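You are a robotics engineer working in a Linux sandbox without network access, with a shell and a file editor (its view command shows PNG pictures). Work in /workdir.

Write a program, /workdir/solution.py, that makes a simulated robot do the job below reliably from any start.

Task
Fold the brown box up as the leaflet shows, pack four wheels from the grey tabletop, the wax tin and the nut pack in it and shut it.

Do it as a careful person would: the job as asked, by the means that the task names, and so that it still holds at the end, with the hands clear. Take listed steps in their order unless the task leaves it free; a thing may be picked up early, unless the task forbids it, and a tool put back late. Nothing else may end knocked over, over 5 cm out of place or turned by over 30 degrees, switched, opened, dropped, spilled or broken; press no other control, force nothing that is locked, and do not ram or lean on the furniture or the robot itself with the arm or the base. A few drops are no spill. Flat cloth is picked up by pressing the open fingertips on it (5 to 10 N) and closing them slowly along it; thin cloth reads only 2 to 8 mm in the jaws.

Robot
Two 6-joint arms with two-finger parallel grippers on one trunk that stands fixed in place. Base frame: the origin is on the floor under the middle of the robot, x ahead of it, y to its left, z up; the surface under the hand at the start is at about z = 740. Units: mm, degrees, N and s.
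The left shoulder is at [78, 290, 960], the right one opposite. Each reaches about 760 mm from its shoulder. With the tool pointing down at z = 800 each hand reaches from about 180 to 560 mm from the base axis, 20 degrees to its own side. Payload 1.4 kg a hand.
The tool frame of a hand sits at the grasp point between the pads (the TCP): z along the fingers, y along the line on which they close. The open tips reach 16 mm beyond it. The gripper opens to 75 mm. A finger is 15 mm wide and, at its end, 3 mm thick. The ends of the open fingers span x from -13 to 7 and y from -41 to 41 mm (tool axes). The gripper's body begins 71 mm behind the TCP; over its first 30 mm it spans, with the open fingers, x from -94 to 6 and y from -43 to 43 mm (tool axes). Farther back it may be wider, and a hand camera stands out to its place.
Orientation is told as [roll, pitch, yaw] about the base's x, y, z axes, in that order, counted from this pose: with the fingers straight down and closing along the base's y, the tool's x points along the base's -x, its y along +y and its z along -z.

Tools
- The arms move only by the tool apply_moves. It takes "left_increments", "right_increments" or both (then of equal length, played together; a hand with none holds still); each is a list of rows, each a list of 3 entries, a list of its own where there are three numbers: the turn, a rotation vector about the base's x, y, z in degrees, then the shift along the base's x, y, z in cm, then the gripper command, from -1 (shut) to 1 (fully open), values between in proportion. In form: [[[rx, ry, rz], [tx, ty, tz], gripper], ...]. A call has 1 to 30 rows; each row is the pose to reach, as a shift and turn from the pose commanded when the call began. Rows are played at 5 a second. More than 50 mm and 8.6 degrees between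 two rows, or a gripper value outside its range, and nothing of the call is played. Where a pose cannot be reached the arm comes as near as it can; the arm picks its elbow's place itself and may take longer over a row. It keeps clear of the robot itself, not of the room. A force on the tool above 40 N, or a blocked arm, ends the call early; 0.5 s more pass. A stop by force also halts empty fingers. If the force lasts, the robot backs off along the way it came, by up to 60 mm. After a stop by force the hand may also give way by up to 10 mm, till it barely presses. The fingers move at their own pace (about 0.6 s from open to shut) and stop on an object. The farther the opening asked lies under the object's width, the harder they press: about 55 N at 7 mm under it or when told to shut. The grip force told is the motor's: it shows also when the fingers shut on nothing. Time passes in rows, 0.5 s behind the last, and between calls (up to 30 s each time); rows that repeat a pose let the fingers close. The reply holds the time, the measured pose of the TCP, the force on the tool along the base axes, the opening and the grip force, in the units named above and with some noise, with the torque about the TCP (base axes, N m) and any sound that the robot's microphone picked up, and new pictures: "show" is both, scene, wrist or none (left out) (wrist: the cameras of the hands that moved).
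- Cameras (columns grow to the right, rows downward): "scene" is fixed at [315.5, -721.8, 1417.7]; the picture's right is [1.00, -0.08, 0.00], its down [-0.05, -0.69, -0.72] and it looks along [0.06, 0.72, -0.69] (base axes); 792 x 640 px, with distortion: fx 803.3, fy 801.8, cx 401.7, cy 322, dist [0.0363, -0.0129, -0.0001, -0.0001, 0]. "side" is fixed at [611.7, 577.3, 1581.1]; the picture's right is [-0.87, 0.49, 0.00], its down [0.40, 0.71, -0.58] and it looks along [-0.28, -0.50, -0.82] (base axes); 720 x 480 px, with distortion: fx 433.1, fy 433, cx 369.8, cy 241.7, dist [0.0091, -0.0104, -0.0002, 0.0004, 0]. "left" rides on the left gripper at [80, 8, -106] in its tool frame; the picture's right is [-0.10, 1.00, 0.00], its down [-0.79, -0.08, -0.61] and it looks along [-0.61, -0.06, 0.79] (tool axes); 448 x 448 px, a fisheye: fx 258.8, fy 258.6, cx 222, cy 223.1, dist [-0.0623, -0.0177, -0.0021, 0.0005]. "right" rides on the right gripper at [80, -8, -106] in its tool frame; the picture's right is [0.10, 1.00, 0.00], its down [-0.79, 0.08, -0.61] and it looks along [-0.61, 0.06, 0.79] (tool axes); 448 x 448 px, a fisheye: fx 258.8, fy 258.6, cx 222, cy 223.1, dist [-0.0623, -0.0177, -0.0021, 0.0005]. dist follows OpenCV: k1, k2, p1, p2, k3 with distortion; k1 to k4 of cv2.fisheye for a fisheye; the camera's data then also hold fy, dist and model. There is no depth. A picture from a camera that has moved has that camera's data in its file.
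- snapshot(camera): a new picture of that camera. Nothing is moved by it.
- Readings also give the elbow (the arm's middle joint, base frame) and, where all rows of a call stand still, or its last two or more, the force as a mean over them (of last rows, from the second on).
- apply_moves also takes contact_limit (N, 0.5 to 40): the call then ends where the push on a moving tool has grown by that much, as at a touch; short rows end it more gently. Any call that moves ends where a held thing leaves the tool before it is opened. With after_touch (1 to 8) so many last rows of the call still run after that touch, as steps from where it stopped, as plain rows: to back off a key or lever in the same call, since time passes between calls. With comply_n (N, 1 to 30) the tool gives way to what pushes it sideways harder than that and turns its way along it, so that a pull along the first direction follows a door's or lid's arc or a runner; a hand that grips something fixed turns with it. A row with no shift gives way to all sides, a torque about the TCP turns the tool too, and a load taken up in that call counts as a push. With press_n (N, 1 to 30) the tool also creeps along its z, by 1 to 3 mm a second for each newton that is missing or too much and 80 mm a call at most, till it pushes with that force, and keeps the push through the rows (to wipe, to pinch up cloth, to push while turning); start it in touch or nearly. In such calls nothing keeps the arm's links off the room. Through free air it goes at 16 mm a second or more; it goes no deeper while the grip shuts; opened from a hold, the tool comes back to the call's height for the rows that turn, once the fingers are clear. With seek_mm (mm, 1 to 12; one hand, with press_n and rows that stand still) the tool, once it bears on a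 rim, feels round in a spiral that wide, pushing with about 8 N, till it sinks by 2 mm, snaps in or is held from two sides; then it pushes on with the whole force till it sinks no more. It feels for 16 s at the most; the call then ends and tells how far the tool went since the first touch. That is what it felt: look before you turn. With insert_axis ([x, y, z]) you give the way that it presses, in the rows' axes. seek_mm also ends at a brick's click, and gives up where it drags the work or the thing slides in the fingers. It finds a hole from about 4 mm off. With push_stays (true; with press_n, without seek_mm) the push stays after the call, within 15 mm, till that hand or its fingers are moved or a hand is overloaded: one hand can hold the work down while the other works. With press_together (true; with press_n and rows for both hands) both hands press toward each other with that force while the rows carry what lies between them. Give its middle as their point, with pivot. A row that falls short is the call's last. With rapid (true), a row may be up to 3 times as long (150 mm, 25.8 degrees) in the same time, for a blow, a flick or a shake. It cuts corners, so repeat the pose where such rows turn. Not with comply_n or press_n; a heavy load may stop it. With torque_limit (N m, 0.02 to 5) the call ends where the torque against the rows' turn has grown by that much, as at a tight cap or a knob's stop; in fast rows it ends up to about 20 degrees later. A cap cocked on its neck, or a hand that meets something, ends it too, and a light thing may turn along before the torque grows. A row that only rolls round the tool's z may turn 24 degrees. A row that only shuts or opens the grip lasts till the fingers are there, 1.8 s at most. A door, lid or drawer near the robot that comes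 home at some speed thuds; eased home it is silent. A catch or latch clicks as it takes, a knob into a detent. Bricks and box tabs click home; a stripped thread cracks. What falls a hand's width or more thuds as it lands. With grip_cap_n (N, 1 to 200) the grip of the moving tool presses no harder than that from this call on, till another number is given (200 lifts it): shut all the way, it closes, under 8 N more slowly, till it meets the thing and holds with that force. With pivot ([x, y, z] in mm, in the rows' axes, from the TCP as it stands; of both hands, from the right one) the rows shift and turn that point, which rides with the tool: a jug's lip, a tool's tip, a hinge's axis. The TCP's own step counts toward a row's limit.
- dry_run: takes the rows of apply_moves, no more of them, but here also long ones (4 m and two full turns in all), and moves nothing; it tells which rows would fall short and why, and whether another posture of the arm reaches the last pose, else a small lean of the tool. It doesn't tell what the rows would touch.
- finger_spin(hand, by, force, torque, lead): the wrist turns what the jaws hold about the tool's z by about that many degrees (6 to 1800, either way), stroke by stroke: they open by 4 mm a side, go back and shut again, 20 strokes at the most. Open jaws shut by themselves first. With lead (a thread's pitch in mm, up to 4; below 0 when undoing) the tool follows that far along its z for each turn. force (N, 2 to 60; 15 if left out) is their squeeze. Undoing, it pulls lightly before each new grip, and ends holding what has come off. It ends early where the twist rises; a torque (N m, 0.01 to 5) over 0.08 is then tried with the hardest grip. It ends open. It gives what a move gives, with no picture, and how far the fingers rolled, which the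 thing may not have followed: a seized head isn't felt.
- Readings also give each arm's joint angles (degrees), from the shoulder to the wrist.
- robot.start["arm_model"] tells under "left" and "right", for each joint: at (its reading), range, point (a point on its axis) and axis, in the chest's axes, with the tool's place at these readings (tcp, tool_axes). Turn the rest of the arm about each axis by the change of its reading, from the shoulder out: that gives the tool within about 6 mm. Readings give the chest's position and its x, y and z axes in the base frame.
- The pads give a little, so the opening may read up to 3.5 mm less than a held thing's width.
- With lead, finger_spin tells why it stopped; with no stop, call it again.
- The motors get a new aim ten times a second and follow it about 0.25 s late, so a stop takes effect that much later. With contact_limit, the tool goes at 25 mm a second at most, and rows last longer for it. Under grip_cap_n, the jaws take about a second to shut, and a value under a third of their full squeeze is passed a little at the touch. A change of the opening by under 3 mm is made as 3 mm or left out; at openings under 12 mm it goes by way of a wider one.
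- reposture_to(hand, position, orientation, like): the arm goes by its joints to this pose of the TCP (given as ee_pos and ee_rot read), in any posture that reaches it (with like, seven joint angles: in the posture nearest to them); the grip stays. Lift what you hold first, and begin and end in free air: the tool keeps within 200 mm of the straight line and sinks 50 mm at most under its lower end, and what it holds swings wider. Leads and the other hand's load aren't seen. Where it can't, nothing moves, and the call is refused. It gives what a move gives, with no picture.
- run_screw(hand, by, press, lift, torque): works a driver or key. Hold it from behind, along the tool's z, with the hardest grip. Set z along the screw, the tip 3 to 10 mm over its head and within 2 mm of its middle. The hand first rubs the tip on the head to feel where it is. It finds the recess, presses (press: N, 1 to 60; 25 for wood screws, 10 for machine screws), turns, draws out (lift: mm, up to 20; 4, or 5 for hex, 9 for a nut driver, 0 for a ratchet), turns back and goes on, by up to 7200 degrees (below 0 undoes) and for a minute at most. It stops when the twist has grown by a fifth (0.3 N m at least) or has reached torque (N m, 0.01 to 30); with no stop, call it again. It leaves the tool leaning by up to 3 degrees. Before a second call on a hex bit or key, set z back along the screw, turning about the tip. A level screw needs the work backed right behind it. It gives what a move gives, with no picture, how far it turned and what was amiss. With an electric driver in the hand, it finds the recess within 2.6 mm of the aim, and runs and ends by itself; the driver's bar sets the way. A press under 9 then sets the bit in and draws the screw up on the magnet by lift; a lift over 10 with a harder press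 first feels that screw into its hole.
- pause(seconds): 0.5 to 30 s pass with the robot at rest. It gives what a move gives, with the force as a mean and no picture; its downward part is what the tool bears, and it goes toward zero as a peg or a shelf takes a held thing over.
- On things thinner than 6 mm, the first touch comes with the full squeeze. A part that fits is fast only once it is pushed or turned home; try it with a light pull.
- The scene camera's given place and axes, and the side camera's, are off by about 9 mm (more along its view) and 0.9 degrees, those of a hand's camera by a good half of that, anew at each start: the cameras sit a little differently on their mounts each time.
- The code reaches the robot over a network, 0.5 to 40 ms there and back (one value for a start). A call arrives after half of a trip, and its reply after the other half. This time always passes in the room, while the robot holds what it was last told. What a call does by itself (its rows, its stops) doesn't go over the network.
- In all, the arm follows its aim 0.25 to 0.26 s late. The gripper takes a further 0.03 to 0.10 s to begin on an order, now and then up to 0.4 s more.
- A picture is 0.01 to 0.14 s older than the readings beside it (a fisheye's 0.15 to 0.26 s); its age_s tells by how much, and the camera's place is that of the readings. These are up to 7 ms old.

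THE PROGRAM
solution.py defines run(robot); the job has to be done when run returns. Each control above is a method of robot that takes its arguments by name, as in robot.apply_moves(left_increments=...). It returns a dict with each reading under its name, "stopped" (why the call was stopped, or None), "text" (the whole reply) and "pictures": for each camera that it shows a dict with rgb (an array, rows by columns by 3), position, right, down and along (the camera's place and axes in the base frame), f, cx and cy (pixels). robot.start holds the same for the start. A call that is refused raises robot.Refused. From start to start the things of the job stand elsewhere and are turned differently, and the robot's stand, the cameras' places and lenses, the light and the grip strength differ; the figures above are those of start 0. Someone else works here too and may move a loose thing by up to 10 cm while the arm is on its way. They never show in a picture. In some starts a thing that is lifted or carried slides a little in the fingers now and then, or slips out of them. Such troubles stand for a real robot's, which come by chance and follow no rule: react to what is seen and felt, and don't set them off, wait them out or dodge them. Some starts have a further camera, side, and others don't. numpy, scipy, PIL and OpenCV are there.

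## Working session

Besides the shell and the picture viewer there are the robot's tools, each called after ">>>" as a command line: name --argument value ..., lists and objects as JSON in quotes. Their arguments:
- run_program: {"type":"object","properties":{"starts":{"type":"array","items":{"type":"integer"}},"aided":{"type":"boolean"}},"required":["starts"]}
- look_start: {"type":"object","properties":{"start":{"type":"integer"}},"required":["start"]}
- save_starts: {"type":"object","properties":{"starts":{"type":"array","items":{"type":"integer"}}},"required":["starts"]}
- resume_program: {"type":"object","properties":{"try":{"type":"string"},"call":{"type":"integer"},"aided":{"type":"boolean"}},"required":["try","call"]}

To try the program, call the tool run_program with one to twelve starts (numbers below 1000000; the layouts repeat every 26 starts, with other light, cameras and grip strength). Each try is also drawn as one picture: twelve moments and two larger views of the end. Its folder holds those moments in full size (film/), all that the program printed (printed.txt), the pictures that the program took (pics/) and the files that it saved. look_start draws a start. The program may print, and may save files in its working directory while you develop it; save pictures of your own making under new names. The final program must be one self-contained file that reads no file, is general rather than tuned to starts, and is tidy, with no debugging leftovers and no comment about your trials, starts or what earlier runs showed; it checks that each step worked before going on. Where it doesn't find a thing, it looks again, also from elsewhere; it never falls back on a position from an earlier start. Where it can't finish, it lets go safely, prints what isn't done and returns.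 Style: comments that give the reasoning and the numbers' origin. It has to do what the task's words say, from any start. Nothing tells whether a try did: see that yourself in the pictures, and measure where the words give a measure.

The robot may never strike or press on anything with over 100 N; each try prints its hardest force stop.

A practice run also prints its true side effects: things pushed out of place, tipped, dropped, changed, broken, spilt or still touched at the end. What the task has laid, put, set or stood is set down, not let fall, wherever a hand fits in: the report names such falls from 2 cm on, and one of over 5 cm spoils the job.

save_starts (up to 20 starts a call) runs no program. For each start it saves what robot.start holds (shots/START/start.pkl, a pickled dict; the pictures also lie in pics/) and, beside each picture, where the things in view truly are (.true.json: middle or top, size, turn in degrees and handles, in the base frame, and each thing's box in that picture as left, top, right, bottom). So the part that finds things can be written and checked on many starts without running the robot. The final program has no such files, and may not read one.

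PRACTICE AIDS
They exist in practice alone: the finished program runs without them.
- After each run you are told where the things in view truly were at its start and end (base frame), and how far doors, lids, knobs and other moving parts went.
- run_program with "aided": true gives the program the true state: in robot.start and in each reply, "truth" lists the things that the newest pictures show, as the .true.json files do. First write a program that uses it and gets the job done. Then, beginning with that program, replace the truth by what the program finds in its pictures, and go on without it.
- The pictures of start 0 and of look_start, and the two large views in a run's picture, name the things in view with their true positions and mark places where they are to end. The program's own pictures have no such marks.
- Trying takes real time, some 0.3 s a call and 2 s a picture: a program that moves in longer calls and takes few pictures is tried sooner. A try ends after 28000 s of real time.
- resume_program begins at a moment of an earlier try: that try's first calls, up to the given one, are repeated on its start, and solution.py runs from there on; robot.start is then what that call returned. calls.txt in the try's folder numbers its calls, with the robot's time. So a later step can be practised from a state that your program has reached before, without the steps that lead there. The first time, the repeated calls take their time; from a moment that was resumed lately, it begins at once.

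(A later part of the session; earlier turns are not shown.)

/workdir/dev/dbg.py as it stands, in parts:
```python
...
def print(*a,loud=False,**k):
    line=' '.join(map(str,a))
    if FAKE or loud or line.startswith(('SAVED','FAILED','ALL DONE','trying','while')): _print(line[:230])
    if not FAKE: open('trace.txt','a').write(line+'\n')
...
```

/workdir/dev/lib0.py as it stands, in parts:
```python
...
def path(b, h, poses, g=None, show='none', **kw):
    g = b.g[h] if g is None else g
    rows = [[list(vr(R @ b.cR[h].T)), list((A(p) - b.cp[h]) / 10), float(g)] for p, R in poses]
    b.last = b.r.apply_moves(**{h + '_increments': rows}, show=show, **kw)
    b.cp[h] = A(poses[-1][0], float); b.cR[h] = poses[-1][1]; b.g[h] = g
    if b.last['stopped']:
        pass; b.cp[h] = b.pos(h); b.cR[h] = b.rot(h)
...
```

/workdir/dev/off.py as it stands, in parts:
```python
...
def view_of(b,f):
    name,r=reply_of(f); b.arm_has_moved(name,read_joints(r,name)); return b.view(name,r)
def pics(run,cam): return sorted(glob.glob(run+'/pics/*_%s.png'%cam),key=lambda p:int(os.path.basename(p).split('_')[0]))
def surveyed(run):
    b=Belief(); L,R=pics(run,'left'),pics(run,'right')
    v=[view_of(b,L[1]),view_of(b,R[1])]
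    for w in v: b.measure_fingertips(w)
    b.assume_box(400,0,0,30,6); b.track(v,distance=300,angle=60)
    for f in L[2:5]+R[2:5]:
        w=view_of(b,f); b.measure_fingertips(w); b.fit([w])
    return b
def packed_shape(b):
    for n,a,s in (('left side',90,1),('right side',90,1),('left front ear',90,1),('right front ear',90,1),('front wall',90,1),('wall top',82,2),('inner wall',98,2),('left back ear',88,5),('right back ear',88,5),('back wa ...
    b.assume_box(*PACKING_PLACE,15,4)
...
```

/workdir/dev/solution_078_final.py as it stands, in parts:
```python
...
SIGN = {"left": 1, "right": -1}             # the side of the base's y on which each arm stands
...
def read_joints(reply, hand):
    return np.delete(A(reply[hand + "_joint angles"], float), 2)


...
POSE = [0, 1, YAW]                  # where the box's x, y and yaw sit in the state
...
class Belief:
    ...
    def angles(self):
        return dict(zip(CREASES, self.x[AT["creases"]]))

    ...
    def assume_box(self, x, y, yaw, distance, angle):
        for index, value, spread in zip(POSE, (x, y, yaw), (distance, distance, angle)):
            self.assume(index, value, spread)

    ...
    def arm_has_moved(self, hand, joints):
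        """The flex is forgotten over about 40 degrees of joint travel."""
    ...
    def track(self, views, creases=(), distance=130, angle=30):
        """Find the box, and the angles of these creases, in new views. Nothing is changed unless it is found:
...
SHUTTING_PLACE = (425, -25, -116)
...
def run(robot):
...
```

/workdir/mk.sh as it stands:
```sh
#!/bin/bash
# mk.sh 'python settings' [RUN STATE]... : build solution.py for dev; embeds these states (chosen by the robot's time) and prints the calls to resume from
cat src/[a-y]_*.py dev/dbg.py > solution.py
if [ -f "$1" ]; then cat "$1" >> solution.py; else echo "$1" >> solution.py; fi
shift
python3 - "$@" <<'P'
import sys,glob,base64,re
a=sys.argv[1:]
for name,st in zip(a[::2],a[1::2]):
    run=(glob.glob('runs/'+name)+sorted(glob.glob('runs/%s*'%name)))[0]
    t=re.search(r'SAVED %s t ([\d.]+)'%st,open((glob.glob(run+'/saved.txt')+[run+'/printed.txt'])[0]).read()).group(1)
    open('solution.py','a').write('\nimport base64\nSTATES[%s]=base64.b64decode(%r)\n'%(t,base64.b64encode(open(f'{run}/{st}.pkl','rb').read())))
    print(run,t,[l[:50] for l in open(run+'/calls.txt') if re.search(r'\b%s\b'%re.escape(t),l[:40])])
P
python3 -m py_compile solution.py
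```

```bash
cd /workdir; sed -n 140,400p src/b_see.py
```

```text
        spreads[hand + " offset"] = [0.8, 1.0, 1.0, 2.5, 2.5, 3.5]          # constant errors of the joint readings
        spreads[hand + " flex"] = [0.12, 0.18, 0.18, 0.3, 0.3, 0.3]         # their share that changes with posture
        spreads[hand] = [3.5, 3.5, 3.5, 0.5, 0.5, 0.5]                      # the camera on its mount
    ends = np.cumsum([len(spread) for spread in spreads.values()])
    slices = {name: slice(end - len(spread), end) for (name, spread), end in zip(spreads.items(), ends)}
    return slices, np.concatenate(list(spreads.values()))


AT, FIRST_SPREAD = state_layout()
YAW = AT["box"].stop - 1
POSE = [0, 1, YAW]                  # where the box's x, y and yaw sit in the state
# Creases in a row can't be measured one by one, but they come to rest in few shapes: card that was folded
# to 90 degrees springs back to a little over 50 unless something holds it.
FRONT_CREASES, LID_CREASES = ("front wall", "wall top", "inner wall"), ("back wall", "lid", "lid flap")
RESTING_SHAPES = {FRONT_CREASES: [(0, 0, 0), (52, 5, 5), (52, 35, 15), (52, 50, 55), (90, 80, 100)],
                  LID_CREASES: [(35, 0, 70), (52, 25, 70), (56, 52, 72), (84, 80, 80), (88, 92, 88)]}


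class Belief:
    """A Kalman filter over the box's pose, its crease angles, and the errors of arms and cameras.

    The hands are up to 6 degrees from where they are read, which is far too much for 3 mm card.
    Fitting the blank's outline in the hands' pictures measures those errors along with the box.
    """

    def __init__(self):
        self.x = np.zeros(len(FIRST_SPREAD))
        self.cov = np.diag(FIRST_SPREAD ** 2)
        self.table_colours, self.last_joints = {}, {}

    # ----- reading the state

    def box(self):
        x, y, z, roll, pitch, yaw = self.x[AT["box"]]
        return turn([roll, pitch, 0]) @ turn(yaw * Z), A([x, y, TABLE + z])

    def angles(self):
        return dict(zip(CREASES, self.x[AT["creases"]]))

    def frames(self):
        return panel_frames(self.angles(), *self.box())

    def joint_error(self, hand):
        return self.x[AT[hand + " offset"]] + self.x[AT[hand + " flex"]]

    def place_camera(self, view):
        """Set the view's eye and axes to where its camera is believed to be."""
        error = self.x[AT[view.name]]
        if view.name in SIGN:
            tcp, rot, _, _ = forward(view.name, view.joints[view.name] + self.joint_error(view.name))
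            eye, axes = tcp + rot @ view.mount[0], rot @ view.mount[1]
        else:
            eye, axes = given_pose(view.picture)
        view.eye, view.axes = eye + axes @ error[:3], axes @ turn(error[3:])

    def view(self, name, reply):
        view = View(name, reply)
        self.place_camera(view)
        table = view.table_colour()
        if table is not None:
            self.table_colours[name] = table
        view.balance(self.table_colours.get(name, np.full(3, 120.0)))
        return view

    def hidden(self, view, points):
        """Which points the arms hide."""
        hidden = np.zeros(len(points), bool)
        for hand in SIGN:
            balls = arm_spheres(hand, view.joints[hand] + self.joint_error(hand), view.opening[hand])
            if hand == view.name:
                hidden |= behind_balls(view.eye, points, balls[np.linalg.norm(balls[:, :3] - view.eye, axis=1) > 75], 3)
            else:
                hidden |= behind_balls(view.eye, points, balls, 10)
        return hidden

    # ----- changing the state

    def assume(self, index, value, spread):
        """Forget what was known about one unknown."""
        self.x[index] = value
        self.cov[index, :] = self.cov[:, index] = 0
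        self.cov[index, index] = spread ** 2

    def assume_crease(self, name, angle, spread):
        self.assume(AT["creases"].start + CREASES.index(name), angle, spread)

    def assume_box(self, x, y, yaw, distance, angle):
        for index, value, spread in zip(POSE, (x, y, yaw), (distance, distance, angle)):
            self.assume(index, value, spread)

    def box_may_have_moved(self, distance, angle):
        self.cov[POSE, POSE] += A([distance, distance, angle]) ** 2

    def arm_has_moved(self, hand, joints):
        """The flex is forgotten over about 40 degrees of joint travel."""
        kept = np.exp(-np.linalg.norm(joints - self.last_joints.get(hand, joints)) / 40) * 0.97
        self.last_joints[hand] = joints
        part = AT[hand + " flex"]
        self.x[part] *= kept
        self.cov[part, :] *= kept
        self.cov[:, part] *= kept
        self.cov[part, part] += np.diag(FIRST_SPREAD[part] ** 2 * (1 - kept ** 2))

    def correct(self, slopes, misses, spread):
        """The plain Kalman step for measurements that miss their prediction by so much, unless that is over 5 sigma."""
        weight = np.linalg.inv(slopes @ self.cov @ slopes.T + spread ** 2 * np.eye(len(misses)))
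        if misses @ weight @ misses < 25:
            gain = self.cov @ slopes.T @ weight
            self.x += gain @ misses
            self.cov -= gain @ slopes @ self.cov

    # ----- measuring

    def camera_slopes(self, view, points, directions, with_arm=True):
        """How far each point's pixel moves along its direction with each error of the camera and its arm.

        Also returns how far it moves with the point itself."""
        pixels = view.pixels(points)
        pull = np.stack([rows_dot(view.pixels(points + 0.1 * axis) - pixels, directions) / 0.1 for axis in np.eye(3)], 1)
        slopes = np.zeros((len(points), len(self.x)))
        slopes[:, AT[view.name]] = -np.c_[pull @ view.axes, np.radians(np.cross(points - view.eye, pull) @ view.axes)]
        if view.name in SIGN and with_arm:
            _, _, pivots, axes = forward(view.name, view.joints[view.name] + self.joint_error(view.name))
            swing = -np.radians(rows_dot(np.cross(points[:, None] - pivots, pull[:, None]), axes))
            slopes[:, AT[view.name + " offset"]] = slopes[:, AT[view.name + " flex"]] = swing
        return slopes, pull

    def measure_fingertips(self, view):
        """Find the two dark fingertips against a bright ground: they fix the camera on its mount."""
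        hand, step = view.name, 0.25
        tcp, rot, _, _ = forward(hand, view.joints[hand] + self.joint_error(hand))
        across, along = np.meshgrid(np.arange(-12, 12, step), np.arange(14, -18, -step))
        tips, found = [], []
        for s in (1, -1):
            tip = (FINGERTIP + Y * view.opening[hand] / 2) * [1, s, 1]
            patch = (tip + across[..., None] * Y + along[..., None] * Z) @ rot.T + tcp
            light = sample(view.light, view.pixels(patch))
            ground, finger = np.median(light[:40]), np.percentile(light[-20:], 15)
            _, labels, boxes, _ = cv2.connectedComponentsWithStats((light < (ground + finger) / 2).astype(np.uint8))
            dark = labels == 1 + np.argmax(np.bincount(labels[-1], minlength=len(boxes) + 1)[1:])
            widths = dark.sum(1) * step
            top = np.argmax(widths >= 1.5)
            # A fingertip is about 5 mm wide 4 mm behind its end; anything else has dark ground behind it.
            if ground < 1.8 * finger or not 4 < top < len(widths) - 20 or not 2.5 < widths[top + 16] < 8:
                return False
            tips.append(rot @ tip + tcp)
            found.append(view.pixels(patch[top:top + 6][dark[top:top + 6]].mean(0) + 0.7 * rot[:, 2]))
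        points = np.repeat(tips, 2, 0)
        slopes, _ = self.camera_slopes(view, points, np.tile(np.eye(2), (2, 1)), with_arm=False)
        self.correct(slopes, (A(found) - view.pixels(A(tips))).ravel(), 0.7)
        self.place_camera(view)
        return True

    def outline(self, view, frames, cuts=False):
        """Visible samples of the box's outline against the table, or else of all cut edges that stand free of
        what is behind them: panel numbers, points, and in the picture their tangents (px per mm) and normals."""
        panel = OUTLINE[:, 0].astype(int)
        rots, shifts = (A([frames[name][i] for name in NAMES])[panel] for i in (0, 1))
        upper = rows_dot(view.eye - shifts, rots[:, :, 2]) > CARD / 2       # the cut edge is dark: take the face's rim
        points = rows_dot(rots, np.c_[OUTLINE[:, 1:3], upper * CARD][:, None]) + shifts
        normals = rows_dot(rots[:, :, :2], OUTLINE[:, None, 3:5])
        tangents = np.cross(rots[:, :, 2], normals)
        outward = unit(np.cross(tangents, points - view.eye))
        facing = rows_dot(outward, normals)
        outward *= np.sign(facing)[:, None]
        behind, depth = first_hit(frames, view.eye, points + 4.5 * outward)
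        if cuts:
            keep = IS_CUT & (depth > 6) & (first_hit(frames, view.eye, points)[1] > -4)
        else:
            keep = (np.abs(facing) > 0.15) & (behind < 0) & (first_hit(frames, view.eye, points - 1.5 * outward)[0] == panel)
        keep &= view.inside(points)
        keep[keep] = ~self.hidden(view, points[keep])
        panel, points, tangents, outward = panel[keep], points[keep], tangents[keep], outward[keep]
        pixels = view.pixels(points)
        along, away = view.pixels(points + tangents) - pixels, view.pixels(points + outward) - pixels
        return panel, points, along, unit(away - unit(along) * rows_dot(away, unit(along))[:, None])

    def box_slopes(self, view, frames, panel, points, directions):
        slopes, pull = self.camera_slopes(view, points, directions)
        slopes[:, AT["box"]] = np.c_[pull, np.radians(np.cross(points - frames["floor"][1], pull))]
        pivots = A([frames[name][0] @ PANELS[name].pivot + frames[name][1] for name in CREASES])
        axes = A([frames[name][0] @ PANELS[name].axis for name in CREASES])
        swing = np.radians(rows_dot(np.cross(points[:, None] - pivots, pull[:, None]), axes))
        slopes[:, AT["creases"]] = swing * MOVED_BY[panel]
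        return slopes

    @staticmethod
    def find_edges(view, pixels, normals, reach):
        """Along each normal, the place within reach where brown card gives way to grey table."""
        offsets = np.arange(-reach.max() - 4, reach.max() + 4.1, 0.5)       # half pixels; 4 px more to judge each side by
        track, candidates = pixels[:, None] + normals[:, None] * offsets[:, None], offsets[8:-8]
        brown, warmth, light = (sample(image, track) for image in (view.brown, view.warmth, view.light))
        drop = brown[:, 6:-10] - brown[:, 10:-6]
        beyond_is_table = (warmth[:, 16:] < CARD_WARMTH / 2) & (light[:, 16:] > 0.45)
        plausible = beyond_is_table & (warmth[:, 2:-14] > CARD_WARMTH / 2) & (np.abs(candidates) <= reach[:, None])
        best = np.argmax(drop * plausible * (1 - 0.4 * np.abs(candidates) / reach[:, None]), 1).clip(1, drop.shape[1] - 2)
        each = np.arange(len(pixels))
        before, peak, after = (drop[each, best + k] for k in (-1, 0, 1))
        between = np.clip((after - before) / (2 * np.maximum(2 * peak - before - after, 1e-6)), -1, 1)
        return candidates[best] + 0.5 * between, plausible[each, best] & (peak > 0.05)

    def fit(self, views):
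        """Fit the outline to these views, coarse to fine. Returns the share of it that was found in the best one."""
        prior, prior_weight, cov = self.x.copy(), np.linalg.inv(self.cov), self.cov
        for blur in (12, 8, 5, 3, 2, 1.2, 1, 1):
            frames, weight, pull, shares = self.frames(), prior_weight.copy(), prior_weight @ (prior - self.x), [0]
            for view in views:
                self.place_camera(view)
                panel, points, _, normals = self.outline(view, frames)
                if len(points) < 25:
                    continue
                slopes = self.box_slopes(view, frames, panel, points, normals)
                spread = np.sqrt(rows_dot(slopes @ cov, slopes))
                misses, found = self.find_edges(view, view.pixels(points), normals, np.clip(3 * spread + blur, 2.5, 36))
                # Neighbouring samples err alike, so each counts as if it were good to 1.5 px only.
                trust = found / (1.5 * blur) ** 2 / (1 + misses ** 2 / (blur ** 2 + spread ** 2))
                weight += slopes.T @ (slopes * trust[:, None])
                pull += slopes.T @ (misses * trust)
                shares.append(np.mean(found & (np.abs(misses) < 1.5)))
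            cov = np.linalg.inv(weight)
            self.x = self.x + cov @ pull
        self.cov = (cov + cov.T) / 2
        for view in views:
            self.place_camera(view)
        return max(shares)

    # ----- searching, for changes too large for the fit

    def card_map(self, view):
        """For each place on the map: 1 where the view shows card that way, -1 bare table, 0 something else."""
        points = TABLE_MAP.reshape(-1, 3)
        visible = view.inside(points)
        visible[visible] = ~self.hidden(view, points[visible])
        pixels = view.pixels(points)
        card = np.clip((sample(view.warmth, pixels) - 0.32) / 0.1, -1, 1)      # the card's shadow reaches 0.25, card 0.4 and more
        light = sample(view.light, pixels)
        visible &= light > np.where(card > 0, 0.25, 0.5)        # card in shade is dark, but so are the arms and tyres
        return (card * visible).reshape(TABLE_MAP.shape[:2]).astype(np.float32)

    def seek(self, views, maps, distance, angle):
        """Slide and turn the box over the maps, and put it where it covers most card and least table."""
        middle, yaw, rim = self.box()[1], self.x[YAW], int(distance / MAP_STEP)
        turns = np.arange(-angle, angle + 1, 3)

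        def covered(view, card, rot):
            return cv2.matchTemplate(np.pad(card, rim), silhouette(self.angles(), rot, middle, view.eye), cv2.TM_CCORR)

        cover = A([sum(covered(view, card, turn((yaw + more) * Z)) for view, card in zip(views, maps)) for more in turns])
        k, i, j = np.unravel_index(cover.argmax(), cover.shape)
        nearby = cover[np.abs(turns) <= 3, rim - 2:rim + 3, rim - 2:rim + 3]
        if cover.max() > nearby.max() + 30 * len(views):        # 30 map cells: one long edge off by 2 mm
            self.assume_box(middle[0] + (i - rim) * MAP_STEP, middle[1] + (j - rim) * MAP_STEP, yaw + turns[k], 22, 4)

    def support(self, view, card, angles):
        """How well a view bears out these crease angles: up to 1 for each sample of a cut edge that shows as a step
        in colour (15 % tells one from grain and flutes), as much less for each that doesn't, and a tenth for each map cell."""
        _, points, along, normals = self.outline(view, panel_frames(angles, *self.box()), cuts=True)
        patches = (view.pixels(points)[:, None, None] + normals[:, None, None] * np.arange(-2.5, 2.6)[:, None, None]
                   + along[:, None, None] * A([[-2.5], [0], [2.5]]))
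        colours = np.stack([sample(view.log_rgb[..., i], patches) for i in range(3)], -1).mean(2)
        step = np.linalg.norm(colours[:, 2:] - colours[:, :-2], axis=-1).max(1, initial=1e-6)
```

```bash
cd /workdir; sed -n 400,450p src/b_see.py; python3 dev/mont.py 079_start5031 5 380 237_scene 276_scene 302_scene 352_scene 398_scene 239_left 278_right 304_left 354_left 400_left 453_scene 479_scene 522_scene 573_scene 652_scene 455_right 481_left 524_left 575_left 654_left
```

```text
        step = np.linalg.norm(colours[:, 2:] - colours[:, :-2], axis=-1).max(1, initial=1e-6)
        edges = np.clip(np.log2(step / 0.15), -1, 1) * np.minimum(np.linalg.norm(along, axis=1), 1)
        return edges.sum() + 0.1 * (card * silhouette(angles, *self.box(), view.eye)).sum()

    def scan(self, views, maps, name):
        """The angle of a crease that suits the views best. Chance edges are worth some 10, so another angle
        must be better than the one believed by that much, and by twice that if it is far from it."""
        angles, candidates = self.angles(), np.arange(-3, 100, 3.0)
        support = A([sum(self.support(view, card, {**angles, name: angle}) for view, card in zip(views, maps)) for angle in candidates])
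        return candidates[np.argmax(support - np.interp(np.abs(candidates - angles[name]), [0, 12, 60], [0, 10, 20]))]

    def found_as(self, shape, views, maps, distance, angle):
        """The belief that results if the box is sought in that shape: how well it is borne out, the share of
        its outline that was met, and itself."""
        trial = copy.deepcopy(self)
        for name, value, spread in shape:
            trial.assume_crease(name, value, spread)
        trial.seek(views, maps, distance, angle)
        share = trial.fit(views)
        return sum(trial.support(view, card, trial.angles()) for view, card in zip(views, maps)), share, trial

    def track(self, views, creases=(), distance=130, angle=30):
        """Find the box, and the angles of these creases, in new views. Nothing is changed unless it is found:
        a right fit meets over 70 % of the outline in the best view, a wrong one under 60 %."""
        search = views, [self.card_map(view) for view in views], distance, angle
        if creases in RESTING_SHAPES:
            shapes = [[(name, value, 8) for name, value in zip(creases, shape)] for shape in RESTING_SHAPES[creases]]
            _, share, trial = max((self.found_as(shape, *search) for shape in shapes), key=lambda found: found[0])
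        else:
            _, share, trial = self.found_as([], *search)
            for name in creases:
                trial.assume_crease(name, trial.scan(*search[:2], name), 2)
            if creases:
                _, share, trial = self.found_as([(name, trial.angles()[name], 2) for name in creases], *search)
        if share > 0.65:
            self.x, self.cov = trial.x, trial.cov
        return share > 0.65


# ---------------------------------------------------------------- the things to be packed

class Kind(NamedTuple):
    hand: str           # the arm on whose side these things lie
    count: int
    size: tuple         # length, width, height
    mark: tuple         # length, width and depth of its coloured part, which is at the top
    least: tuple        # that colour: at least these logarithms of red / green, green / blue,
    most: tuple         # and at most these


# Sizes and colours as measured in pictures: magenta hubs, a yellow lid, a green pack.
(1900, 1520)
```

View /workdir/dev/v.png

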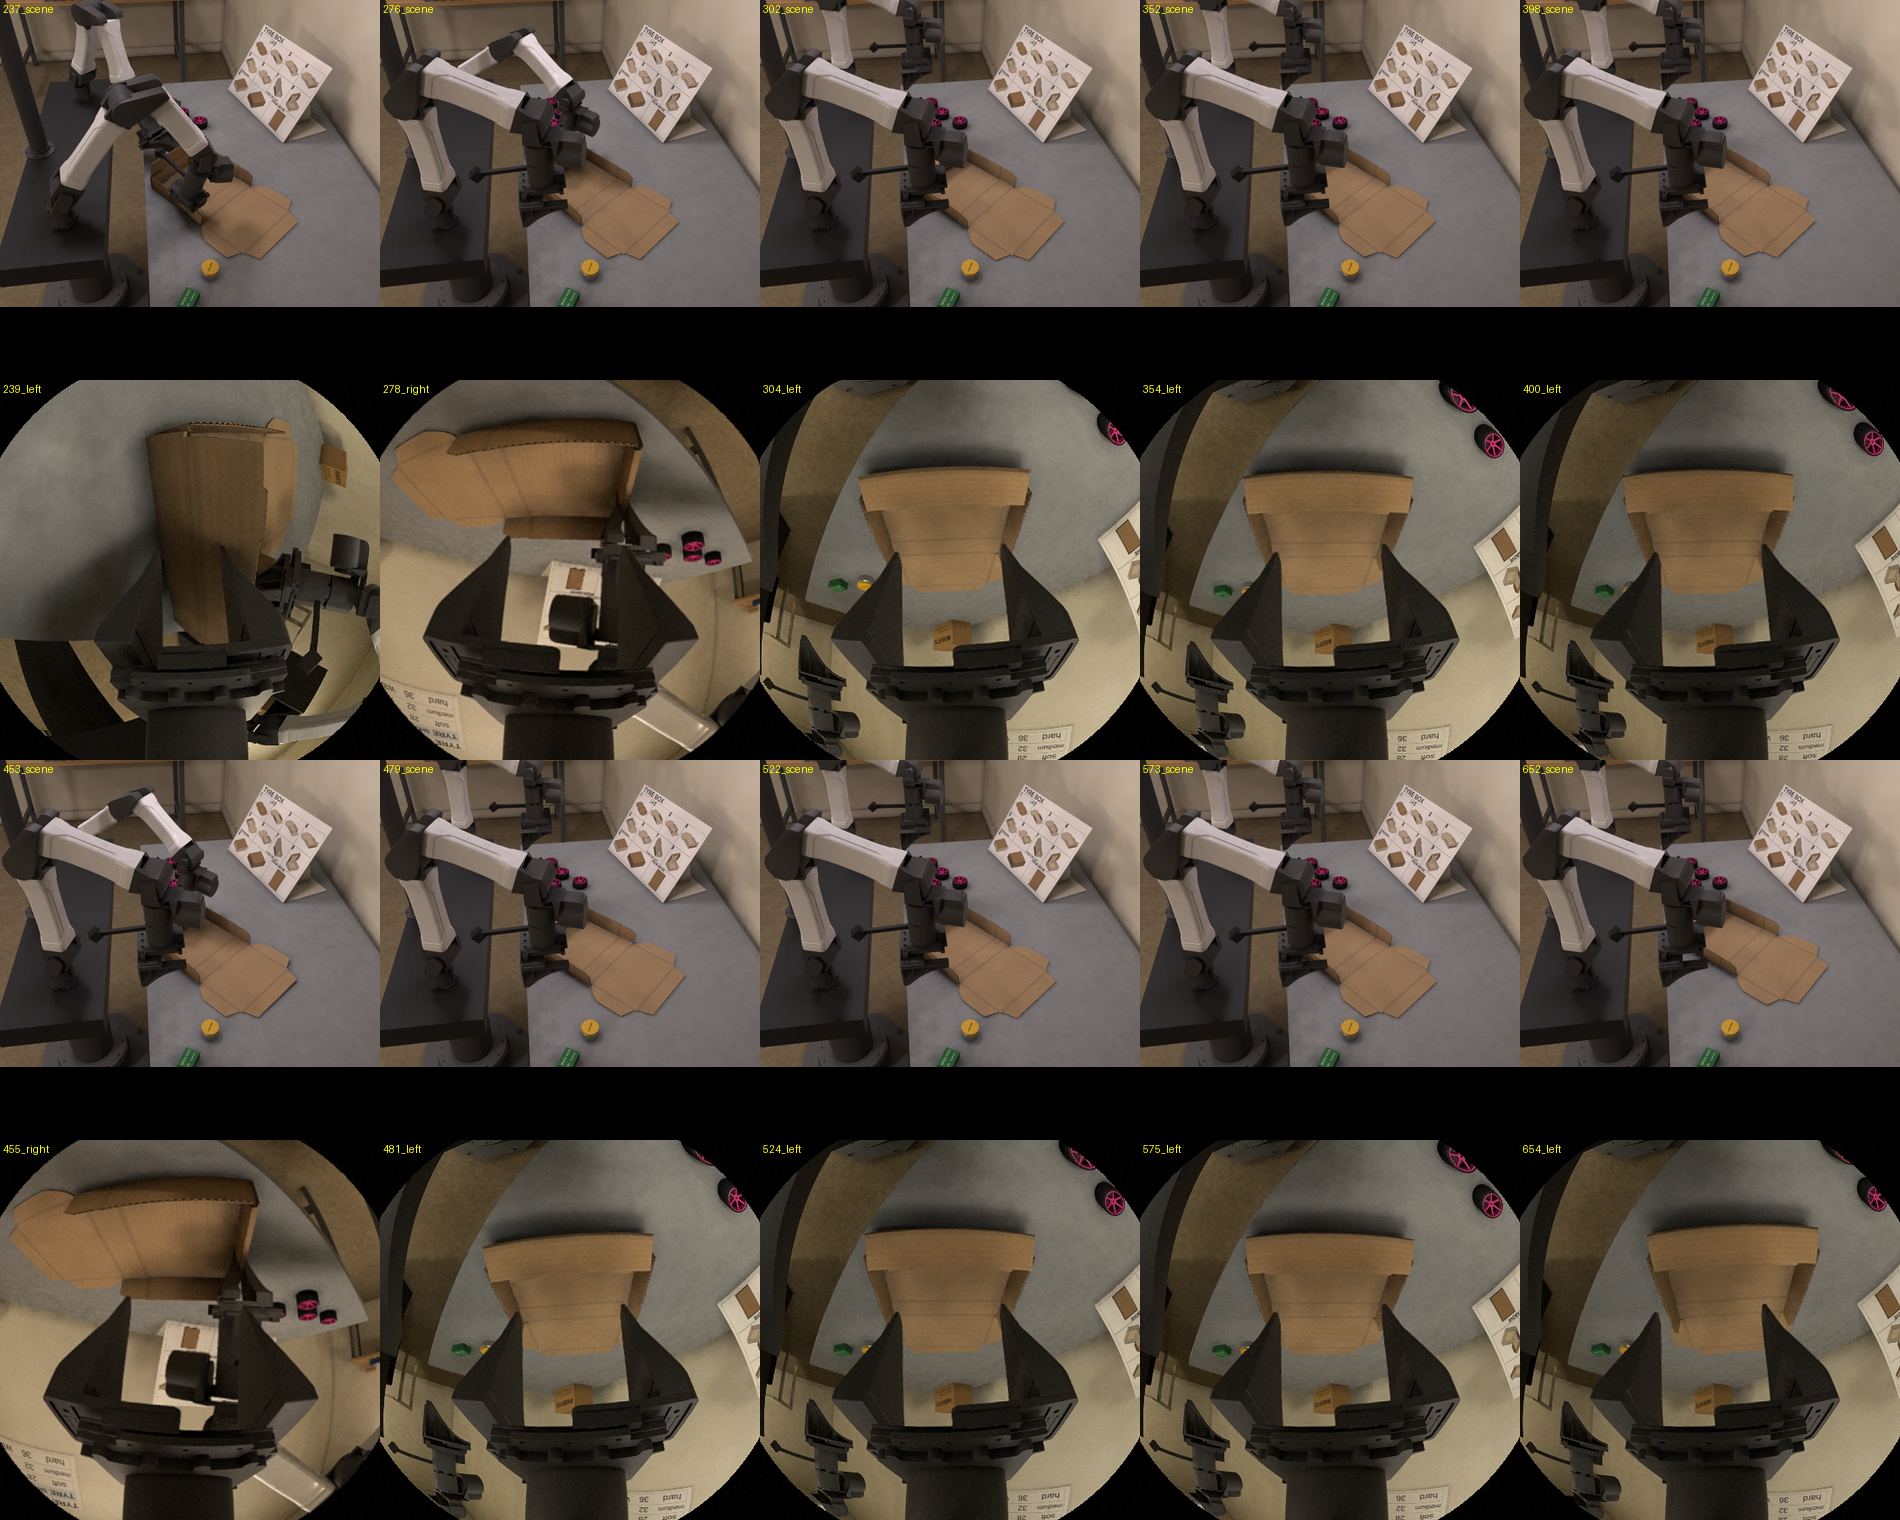

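```bash
cd /workdir; cat > dev/t_wing.py <<'E'
exec(open('dev/off.py').read())
import re
def before_shut(run):
    b=surveyed(run); packed_shape(b)
    L,R=pics(run,'left'),pics(run,'right')
    num=lambda p:int(os.path.basename(p).split('_')[0])
    k=5 if '5021' in run else 2
    S=pics(run,'scene')[-k]; n=num(S)
    fs=[f for f in glob.glob(run+'/pics/*.png') if n<=num(f)<=n+5]
    views=[view_of(b,f) for f in fs]
    b.assume_box(*SHUTTING_PLACE,15,4)
    ok=b.track(views); ok=b.track(views,('left lid wing','right lid wing','lid flap'))
    an=b.angles()
    return run[-9:],ok,np.round(b.x[POSE]),{k:round(an[k]) for k in ('back wall','lid','left lid wing','right lid wing','lid flap','left side','right side','left back ear','right back ear')},len(views)
from multiprocessing import Pool
runs=[r for r in sorted(glob.glob('runs/07[89]_*')) if '5031' not in r]
with Pool(6) as p:
    for r in p.imap(before_shut,runs): print(r)
E
nproc; time OMP_NUM_THREADS=1 OPENBLAS_NUM_THREADS=1 timeout 300 python3 dev/t_wing.py
```

```text
2multiprocessing.pool.RemoteTraceback: 
"""
Traceback (most recent call last):
  File "/workdir/dev/t_wing.py", line 10, in before_shut
    views=[view_of(b,f) for f in fs]
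           ~~~~~~~^^^^^
  File "<string>", line 19, in view_of
  File "solution.py", line 124, in read_joints
    return np.delete(A(reply[hand + "_joint angles"], float), 2)
                       ~~~~~^^^^^^^^^^^^^^^^^^^^^^^^
KeyError: 'side_joint angles'
"""

The above exception was the direct cause of the following exception:

Traceback (most recent call last):
  File "/workdir/dev/t_wing.py", line 18, in <module>
    for r in p.imap(before_shut,runs): print(r)
             ~~~~~~^^^^^^^^^^^^^^^^^^
KeyError: 'side_joint angles'

real	0m4.027s
user	0m6.637s
sys	0m0.775s
```

```bash
cd /workdir; python3 - <<'E'
import re
s=open('dev/off.py').read()
s=s.replace("b.arm_has_moved(name,read_joints(r,name)); return","name in SIGN and b.arm_has_moved(name,read_joints(r,name)); return")
open('dev/off.py','w').write(s)
E
sed -i 's/Pool(6)/Pool(2)/' dev/t_wing.py; time OMP_NUM_THREADS=1 OPENBLAS_NUM_THREADS=1 timeout 300 python3 dev/t_wing.py
```

```text
('start4004', np.True_, array([ 425.,  -25., -115.]), {'back wall': 33, 'lid': 4, 'left lid wing': 89, 'right lid wing': 88, 'lid flap': 72, 'left side': 88, 'right side': 87, 'left back ear': 87, 'right back ear': 90}, 4)
('start4006', np.True_, array([ 424.,  -27., -116.]), {'back wall': 32, 'lid': 5, 'left lid wing': 89, 'right lid wing': 89, 'lid flap': 71, 'left side': 87, 'right side': 87, 'left back ear': 87, 'right back ear': 90}, 4)
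('start4008', np.True_, array([ 423.,  -21., -115.]), {'back wall': 33, 'lid': 2, 'left lid wing': 90, 'right lid wing': 93, 'lid flap': 72, 'left side': 87, 'right side': 87, 'left back ear': 87, 'right back ear': 89}, 4)
('start4010', np.True_, array([ 424.,  -25., -116.]), {'back wall': 31, 'lid': 7, 'left lid wing': 90, 'right lid wing': 88, 'lid flap': 69, 'left side': 88, 'right side': 87, 'left back ear': 87, 'right back ear': 90}, 4)
('start4012', np.True_, array([ 434.,   17., -117.]), {'back wall': 39, 'lid': 7, 'left lid wing': 39, 'right lid wing': 96, 'lid flap': 98, 'left side': 90, 'right side': 91, 'left back ear': 88, 'right back ear': 89}, 4)
('start4014', np.True_, array([ 425.,  -25., -116.]), {'back wall': 33, 'lid': 6, 'left lid wing': 90, 'right lid wing': 89, 'lid flap': 72, 'left side': 88, 'right side': 87, 'left back ear': 85, 'right back ear': 89}, 4)
('start4016', np.True_, array([ 423.,  -26., -116.]), {'back wall': 34, 'lid': 3, 'left lid wing': 88, 'right lid wing': 89, 'lid flap': 68, 'left side': 88, 'right side': 87, 'left back ear': 86, 'right back ear': 90}, 4)
('start4018', np.True_, array([ 424.,  -22., -115.]), {'back wall': 34, 'lid': 1, 'left lid wing': 87, 'right lid wing': 85, 'lid flap': 69, 'left side': 88, 'right side': 87, 'left back ear': 87, 'right back ear': 90}, 4)
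('start4020', np.True_, array([ 426.,  -25., -116.]), {'back wall': 34, 'lid': 2, 'left lid wing': 88, 'right lid wing': 86, 'lid flap': 75, 'left side': 87, 'right side': 87, 'left back ear': 86, 'right back ear': 90}, 4)
('start4022', np.True_, array([ 425.,  -17., -115.]), {'back wall': 33, 'lid': 4, 'left lid wing': 87, 'right lid wing': 88, 'lid flap': 69, 'left side': 87, 'right side': 87, 'left back ear': 87, 'right back ear': 90}, 4)
('start4024', np.True_, array([ 420.,  -22., -116.]), {'back wall': 33, 'lid': 3, 'left lid wing': 89, 'right lid wing': -3, 'lid flap': 68, 'left side': 87, 'right side': 87, 'left back ear': 87, 'right back ear': 90}, 4)
('start4026', np.True_, array([ 426.,  -23., -116.]), {'back wall': 33, 'lid': 3, 'left lid wing': 91, 'right lid wing': 88, 'lid flap': 69, 'left side': 88, 'right side': 86, 'left back ear': 87, 'right back ear': 90}, 4)
('start5019', np.True_, array([ 423.,  -21., -115.]), {'back wall': 35, 'lid': 2, 'left lid wing': 90, 'right lid wing': 90, 'lid flap': 69, 'left side': 88, 'right side': 86, 'left back ear': 86, 'right back ear': 90}, 4)
('start5021', np.True_, array([ 424.,  -27., -116.]), {'back wall': 33, 'lid': 3, 'left lid wing': 88, 'right lid wing': 90, 'lid flap': 68, 'left side': 88, 'right side': 87, 'left back ear': 87, 'right back ear': 90}, 4)
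('start5023', np.True_, array([ 426.,  -27., -116.]), {'back wall': 34, 'lid': 5, 'left lid wing': 88, 'right lid wing': 93, 'lid flap': 69, 'left side': 87, 'right side': 88, 'left back ear': 85, 'right back ear': 91}, 4)
('start5025', np.True_, array([ 426.,  -23., -115.]), {'back wall': 33, 'lid': 3, 'left lid wing': 89, 'right lid wing': 87, 'lid flap': 71, 'left side': 88, 'right side': 87, 'left back ear': 87, 'right back ear': 90}, 4)
('start5027', np.True_, array([ 427.,  -20., -115.]), {'back wall': 32, 'lid': 4, 'left lid wing': 91, 'right lid wing': 80, 'lid flap': 70, 'left side': 87, 'right side': 86, 'left back ear': 87, 'right back ear': 89}, 4)
('start5029', np.True_, array([ 425.,  -25., -116.]), {'back wall': 32, 'lid': 4, 'left lid wing': 90, 'right lid wing': 90, 'lid flap': 69, 'left side': 88, 'right side': 87, 'left back ear': 85, 'right back ear': 90}, 4)
('start5033', np.True_, array([ 426.,  -27., -116.]), {'back wall': 32, 'lid': 4, 'left lid wing': 90, 'right lid wing': 89, 'lid flap': 74, 'left side': 87, 'right side': 87, 'left back ear': 86, 'right back ear': 90}, 4)
('start5035', np.True_, array([ 424.,  -25., -115.]), {'back wall': 33, 'lid': 3, 'left lid wing': 88, 'right lid wing': 89, 'lid flap': 67, 'left side': 88, 'right side': 87, 'left back ear': 87, 'right back ear': 90}, 4)
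('start5037', np.True_, array([ 423.,  -23., -116.]), {'back wall': 32, 'lid': 4, 'left lid wing': 87, 'right lid wing': 84, 'lid flap': 72, 'left side': 88, 'right side': 87, 'left back ear': 86, 'right back ear': 90}, 4)
('start5039', np.True_, array([ 423.,  -22., -115.]), {'back wall': 33, 'lid': 3, 'left lid wing': 89, 'right lid wing': 90, 'lid flap': 70, 'left side': 88, 'right side': 87, 'left back ear': 87, 'right back ear': 90}, 4)
('start5041', np.True_, array([ 425.,  -20., -115.]), {'back wall': 33, 'lid': 5, 'left lid wing': 91, 'right lid wing': 88, 'lid flap': 72, 'left side': 87, 'right side': 86, 'left back ear': 85, 'right back ear': 91}, 4)
real	1m4.138s
user	1m57.966s
sys	0m3.623s
```

```bash
cd /workdir
./mk.sh 'Dev.trace=1; TRACE={"shut_lid":3,"roll_front_wall":2,"lock_front_wall":2}; STOP=None'
```

```text
(no output)
```

>>> run_program --starts '[5021,5031,4012,5041]' --aided true

```text
start 5021: the program ran to its end; ended at 1419 s after 643 calls; force stops 0; side effects: none; picture: runs/080_start5021/film.png
truly, at the start (base frame, mm): brown box middle [352.0, -44.0, 741.0], turned -104.0 degrees; wheel middle [429.0, 179.0, 754.0], turned -75.0 degrees; brown box inside top [354.0, -44.0, 743.0], turned -104.0 degrees; wheel middle [318.0, 186.0, 754.0], turned -103.0 degrees; wheel middle [257.0, 307.0, 754.0], turned -54.0 degrees; wheel middle [392.0, 328.0, 754.0], turned -75.0 degrees; wax tin middle [230.0, -290.0, 753.0], turned -179.0 degrees; nut pack middle [401.0, -328.0, 751.0], turned 100.0 degrees; brown box right side middle [320.0, -176.0, 741.0], turned to 0.0 degrees (shut 90.0, open 0.0); brown box right back ear middle [423.0, -201.0, 741.0], turned to 0.0 degrees (shut 90.0, open 0.0); brown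 box back wall middle [456.0, -69.0, 741.0], turned to -0.0 degrees (shut 90.0, open 0.0); brown box right front ear middle [216.0, -151.0, 741.0], turned to -0.0 degrees (shut 90.0, open 0.0); brown box left front ear middle [280.0, 114.0, 741.0], turned to -0.0 degrees (shut 90.0, open 0.0); brown box right lid wing middle [527.0, -216.0, 741.0], turned to 0.0 degrees (shut 90.0, open 0.0); brown box front wall middle [249.0, -19.0, 741.0], turned to -0.0 degrees (shut 90.0, open 0.0); brown box left side middle [384.0, 88.0, 741.0], turned to 0.0 degrees (shut 90.0, open 0.0)
truly, at the end (base frame, mm): brown box middle [425.0, -33.0, 741.0], turned 154.0 degrees; brown box inside top [425.0, -35.0, 743.0], turned 154.0 degrees; brown box right side middle [326.0, 17.0, 766.0], turned to 89.8 degrees (shut 90.0, open 0.0); brown box right lid wing middle [328.0, 10.0, 769.0], turned to 90.8 degrees (shut 90.0, open 0.0); brown box wall top middle [460.0, 37.0, 791.0], turned to 87.1 degrees (shut 90.0, open 0.0); brown box front wall middle [462.0, 40.0, 766.0], turned to 89.4 degrees (shut 90.0, open 0.0); brown box inner wall middle [459.0, 34.0, 767.0], turned to 92.1 degrees (shut 90.0, open 0.0); brown box lid flap middle [457.0, 30.0, 765.0], turned to 85.5 degrees (shut 90.0, open 0.0); brown box lid middle [422.0, -39.0, 788.0], turned to 94.2 degrees (shut 90.0, open 0.0); brown box back wall middle [389.0, -107.0, 766.0], turned to 87.9 degrees (shut 90.0, open 0.0); leaflet middle [641.0, 362.0, 873.0], turned -74.0 degrees; brown box left side middle [525.0, -83.0, 766.0], turned to 89.8 degrees (shut 90.0, open 0.0)
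truly, parts that move: brown box right side turns from 90 (shut) to 0 (open) degrees: 0 at the start, 0 to 141.1 on the way, 89.8 at the end; brown box right back ear turns from 90 (shut) to 0 (open) degrees: 0 at the start, -13 to 163.7 on the way, 92 at the end; brown box back wall turns from 90 (shut) to 0 (open) degrees: -0 at the start, -1.7 to 90.7 on the way, 87.9 at the end; brown box right front ear turns from 90 (shut) to 0 (open) degrees: -0 at the start, -10.7 to 157.6 on the way, 89.6 at the end; brown box left front ear turns from 90 (shut) to 0 (open) degrees: -0 at the start, -6.6 to 157.9 on the way, 89.6 at the end; brown box right lid wing turns from 90 (shut) to 0 (open) degrees: 0 at the start, 0 to 155.3 on the way, 90.8 at the end; brown box front wall turns from 90 (shut) to 0 (open) degrees: -0 at the start, -1.4 to 91.4 on the way, 89.4 at the end; brown box left side turns from 90 (shut) to 0 (open) degrees: 0 at the start, 0 to 138.9 on the way, 89.8 at the end
trying again, since the wheel is not between the jaws
ALL DONE 1418.9

start 5031: the program ran to its end; ended at 1470 s after 656 calls; force stops 0; side effects: none; picture: runs/080_start5031/film.png
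truly, at the start (base frame, mm): brown box middle [401.0, -60.0, 741.0], turned -107.0 degrees; wheel middle [578.0, 245.0, 754.0], turned -51.0 degrees; brown box inside top [403.0, -61.0, 743.0], turned -107.0 degrees; wheel middle [479.0, 235.0, 754.0], turned -101.0 degrees; wheel middle [563.0, 141.0, 754.0], turned -56.0 degrees; wheel middle [463.0, 153.0, 754.0], turned -89.0 degrees; wax tin middle [531.0, -391.0, 753.0], turned -110.0 degrees; nut pack middle [640.0, -337.0, 751.0], turned 19.0 degrees; brown box right side middle [361.0, -190.0, 741.0], turned to 0.0 degrees (shut 90.0, open 0.0); brown box right front ear middle [259.0, -158.0, 741.0], turned to -0.0 degrees (shut 90.0, open 0.0); brown box right back ear middle [462.0, -221.0, 741.0], turned to 0.0 degrees (shut 90.0, open 0.0); brown box front wall middle [300.0, -29.0, 741.0], turned to -0.0 degrees (shut 90.0, open 0.0); brown box wall top middle [273.0, -20.0, 741.0], turned to -0.0 degrees (shut 90.0, open 0.0); brown box back wall middle [503.0, -92.0, 741.0], turned to -0.0 degrees (shut 90.0, open 0.0); brown box inner wall middle [247.0, -12.0, 741.0], turned to -0.0 degrees (shut 90.0, open 0.0); brown box right lid wing middle [565.0, -243.0, 741.0], turned to 0.0 degrees (shut 90.0, open 0.0)
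truly, at the end (base frame, mm): brown box middle [418.0, -35.0, 741.0], turned 154.0 degrees; brown box inside top [417.0, -37.0, 743.0], turned 154.0 degrees; brown box right side middle [317.0, 14.0, 766.0], turned to 89.7 degrees (shut 90.0, open 0.0); brown box right lid wing middle [320.0, 7.0, 768.0], turned to 90.1 degrees (shut 90.0, open 0.0); brown box wall top middle [452.0, 35.0, 791.0], turned to 84.7 degrees (shut 90.0, open 0.0); brown box front wall middle [454.0, 38.0, 766.0], turned to 89.4 degrees (shut 90.0, open 0.0); brown box inner wall middle [450.0, 32.0, 767.0], turned to 94.5 degrees (shut 90.0, open 0.0); brown box lid flap middle [448.0, 28.0, 764.0], turned to 85.1 degrees (shut 90.0, open 0.0); brown box lid middle [415.0, -42.0, 787.0], turned to 94.7 degrees (shut 90.0, open 0.0); brown box back wall middle [381.0, -110.0, 766.0], turned to 87.6 degrees (shut 90.0, open 0.0); brown box left lid wing middle [512.0, -87.0, 768.0], turned to 90.0 degrees (shut 90.0, open 0.0); brown box left side middle [518.0, -84.0, 766.0], turned to 89.7 degrees (shut 90.0, open 0.0)
truly, parts that move: brown box right side turns from 90 (shut) to 0 (open) degrees: 0 at the start, 0 to 141.3 on the way, 89.7 at the end; brown box right front ear turns from 90 (shut) to 0 (open) degrees: -0 at the start, -11.1 to 154.1 on the way, 89.6 at the end; brown box right back ear turns from 90 (shut) to 0 (open) degrees: 0 at the start, -13.5 to 169.5 on the way, 97.1 at the end; brown box front wall turns from 90 (shut) to 0 (open) degrees: -0 at the start, -0 to 91.4 on the way, 89.4 at the end; brown box wall top turns from 90 (shut) to 0 (open) degrees: -0 at the start, -0 to 93.4 on the way, 84.7 at the end; brown box back wall turns from 90 (shut) to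 0 (open) degrees: -0 at the start, -1.6 to 90.7 on the way, 87.6 at the end; brown box inner wall turns from 90 (shut) to 0 (open) degrees: -0 at the start, -0 to 111.1 on the way, 94.5 at the end; brown box right lid wing turns from 90 (shut) to 0 (open) degrees: 0 at the start, 0 to 154.2 on the way, 90.1 at the end
trying again, since the wheel is no longer where it was seen
ALL DONE 1469.6

start 4012: the program ran to its end; ended at 1424 s after 642 calls; force stops 0; side effects: none; picture: runs/080_start4012/film.png
truly, at the start (base frame, mm): brown box middle [381.0, 33.0, 741.0], turned -114.0 degrees; wheel middle [518.0, 223.0, 754.0], turned -62.0 degrees; brown box inside top [383.0, 33.0, 743.0], turned -114.0 degrees; wheel middle [291.0, 335.0, 754.0], turned -34.0 degrees; wheel middle [410.0, 240.0, 754.0], turned -90.0 degrees; wheel middle [474.0, 331.0, 754.0], turned -21.0 degrees; wax tin middle [410.0, -370.0, 753.0], turned -66.0 degrees; nut pack middle [346.0, -250.0, 751.0], turned -172.0 degrees; brown box left front ear middle [339.0, 201.0, 741.0], turned to -0.0 degrees (shut 90.0, open 0.0); brown box right side middle [325.0, -91.0, 741.0], turned to 0.0 degrees (shut 90.0, open 0.0); brown box left side middle [437.0, 157.0, 741.0], turned to 0.0 degrees (shut 90.0, open 0.0); brown box right front ear middle [227.0, -47.0, 741.0], turned to -0.0 degrees (shut 90.0, open 0.0); brown box right back ear middle [422.0, -134.0, 741.0], turned to 0.0 degrees (shut 90.0, open 0.0); brown box front wall middle [284.0, 77.0, 741.0], turned to -0.0 degrees (shut 90.0, open 0.0); brown box wall top middle [259.0, 88.0, 741.0], turned to -0.0 degrees (shut 90.0, open 0.0); brown box inner wall middle [234.0, 99.0, 741.0],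 turned to -0.0 degrees (shut 90.0, open 0.0)
truly, at the end (base frame, mm): brown box middle [435.0, -33.0, 741.0], turned 153.0 degrees; brown box inside top [434.0, -35.0, 743.0], turned 153.0 degrees; brown box right side middle [335.0, 16.0, 766.0], turned to 89.7 degrees (shut 90.0, open 0.0); brown box right lid wing middle [337.0, 10.0, 769.0], turned to 90.7 degrees (shut 90.0, open 0.0); brown box wall top middle [470.0, 37.0, 791.0], turned to 83.7 degrees (shut 90.0, open 0.0); brown box front wall middle [471.0, 40.0, 766.0], turned to 89.4 degrees (shut 90.0, open 0.0); brown box inner wall middle [468.0, 33.0, 767.0], turned to 95.4 degrees (shut 90.0, open 0.0); brown box lid flap middle [466.0, 29.0, 764.0], turned to 85.2 degrees (shut 90.0, open 0.0); brown box lid middle [432.0, -40.0, 788.0], turned to 94.6 degrees (shut 90.0, open 0.0); brown box back wall middle [398.0, -107.0, 766.0], turned to 87.6 degrees (shut 90.0, open 0.0); brown box left side middle [535.0, -83.0, 766.0], turned to 89.7 degrees (shut 90.0, open 0.0)
truly, parts that move: brown box left front ear turns from 90 (shut) to 0 (open) degrees: -0 at the start, -5.8 to 157 on the way, 89.6 at the end; brown box right side turns from 90 (shut) to 0 (open) degrees: 0 at the start, 0 to 140.3 on the way, 89.7 at the end; brown box left side turns from 90 (shut) to 0 (open) degrees: 0 at the start, 0 to 138.4 on the way, 89.7 at the end; brown box right front ear turns from 90 (shut) to 0 (open) degrees: -0 at the start, -9 to 157.3 on the way, 89.6 at the end; brown box right back ear turns from 90 (shut) to 0 (open) degrees: 0 at the start, -10.9 to 165.3 on the way, 89.6 at the end; brown box front wall turns from 90 (shut) to 0 (open) degrees: -0 at the start, -0 to 91.4 on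 the way, 89.4 at the end; brown box wall top turns from 90 (shut) to 0 (open) degrees: -0 at the start, -0 to 92.1 on the way, 83.7 at the end; brown box inner wall turns from 90 (shut) to 0 (open) degrees: -0 at the start, -0 to 111.9 on the way, 95.4 at the end
trying again, since the wax tin is not between the jaws
trying again, since the right hand does not hold the right lid wing
ALL DONE 1424.4

start 5041: the program ran to its end; ended at 1385 s after 638 calls; force stops 0; side effects: none; picture: runs/080_start5041/film.png
truly, at the start (base frame, mm): brown box middle [374.0, 26.0, 741.0], turned -122.0 degrees; wheel middle [519.0, 330.0, 754.0], turned -25.0 degrees; brown box inside top [375.0, 25.0, 743.0], turned -122.0 degrees; wheel middle [426.0, 321.0, 754.0], turned -97.0 degrees; wheel middle [491.0, 233.0, 754.0], turned -74.0 degrees; wheel middle [410.0, 240.0, 754.0], turned -90.0 degrees; wax tin middle [595.0, -299.0, 753.0], turned -30.0 degrees; nut pack middle [447.0, -372.0, 751.0], turned 153.0 degrees; brown box right lid wing middle [485.0, -193.0, 741.0], turned to 0.0 degrees (shut 90.0, open 0.0); brown box left front ear middle [355.0, 199.0, 741.0], turned to -0.0 degrees (shut 90.0, open 0.0); brown box right back ear middle [391.0, -145.0, 741.0], turned to 0.0 degrees (shut 90.0, open 0.0); brown box inner wall middle [237.0, 112.0, 741.0], turned to -0.0 degrees (shut 90.0, open 0.0); brown box right side middle [301.0, -89.0, 741.0], turned to 0.0 degrees (shut 90.0, open 0.0)
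truly, at the end (base frame, mm): brown box middle [435.0, -24.0, 741.0], turned 155.0 degrees; brown box inside top [434.0, -25.0, 743.0], turned 155.0 degrees; brown box right side middle [333.0, 23.0, 766.0], turned to 89.7 degrees (shut 90.0, open 0.0); brown box right lid wing middle [336.0, 17.0, 768.0], turned to 90.8 degrees (shut 90.0, open 0.0); brown box wall top middle [468.0, 47.0, 791.0], turned to 83.8 degrees (shut 90.0, open 0.0); brown box front wall middle [469.0, 50.0, 766.0], turned to 89.4 degrees (shut 90.0, open 0.0); brown box inner wall middle [466.0, 44.0, 767.0], turned to 95.3 degrees (shut 90.0, open 0.0); brown box lid flap middle [464.0, 40.0, 764.0], turned to 84.9 degrees (shut 90.0, open 0.0); brown box lid middle [432.0, -30.0, 787.0], turned to 94.8 degrees (shut 90.0, open 0.0); brown box back wall middle [400.0, -99.0, 766.0], turned to 87.6 degrees (shut 90.0, open 0.0); brown box left lid wing middle [530.0, -74.0, 768.0], turned to 89.3 degrees (shut 90.0, open 0.0); brown box left side middle [536.0, -71.0, 766.0], turned to 89.7 degrees (shut 90.0, open 0.0)
truly, parts that move: brown box right lid wing turns from 90 (shut) to 0 (open) degrees: 0 at the start, 0 to 154.8 on the way, 90.8 at the end; brown box left front ear turns from 90 (shut) to 0 (open) degrees: -0 at the start, -6.5 to 157.7 on the way, 89.6 at the end; brown box right back ear turns from 90 (shut) to 0 (open) degrees: 0 at the start, -12.8 to 162.7 on the way, 89.6 at the end; brown box inner wall turns from 90 (shut) to 0 (open) degrees: -0 at the start, -0 to 110.6 on the way, 95.3 at the end; brown box right side turns from 90 (shut) to 0 (open) degrees: 0 at the start, 0 to 141 on the way, 89.7 at the end; brown box front wall turns from 90 (shut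) to 0 (open) degrees: -0 at the start, -0 to 91.5 on the way, 89.4 at the end; brown box wall top turns from 90 (shut) to 0 (open) degrees: -0 at the start, -0 to 93.6 on the way, 83.8 at the end; brown box left side turns from 90 (shut) to 0 (open) degrees: 0 at the start, 0 to 138.9 on the way, 89.7 at the end
ALL DONE 1385.0
```

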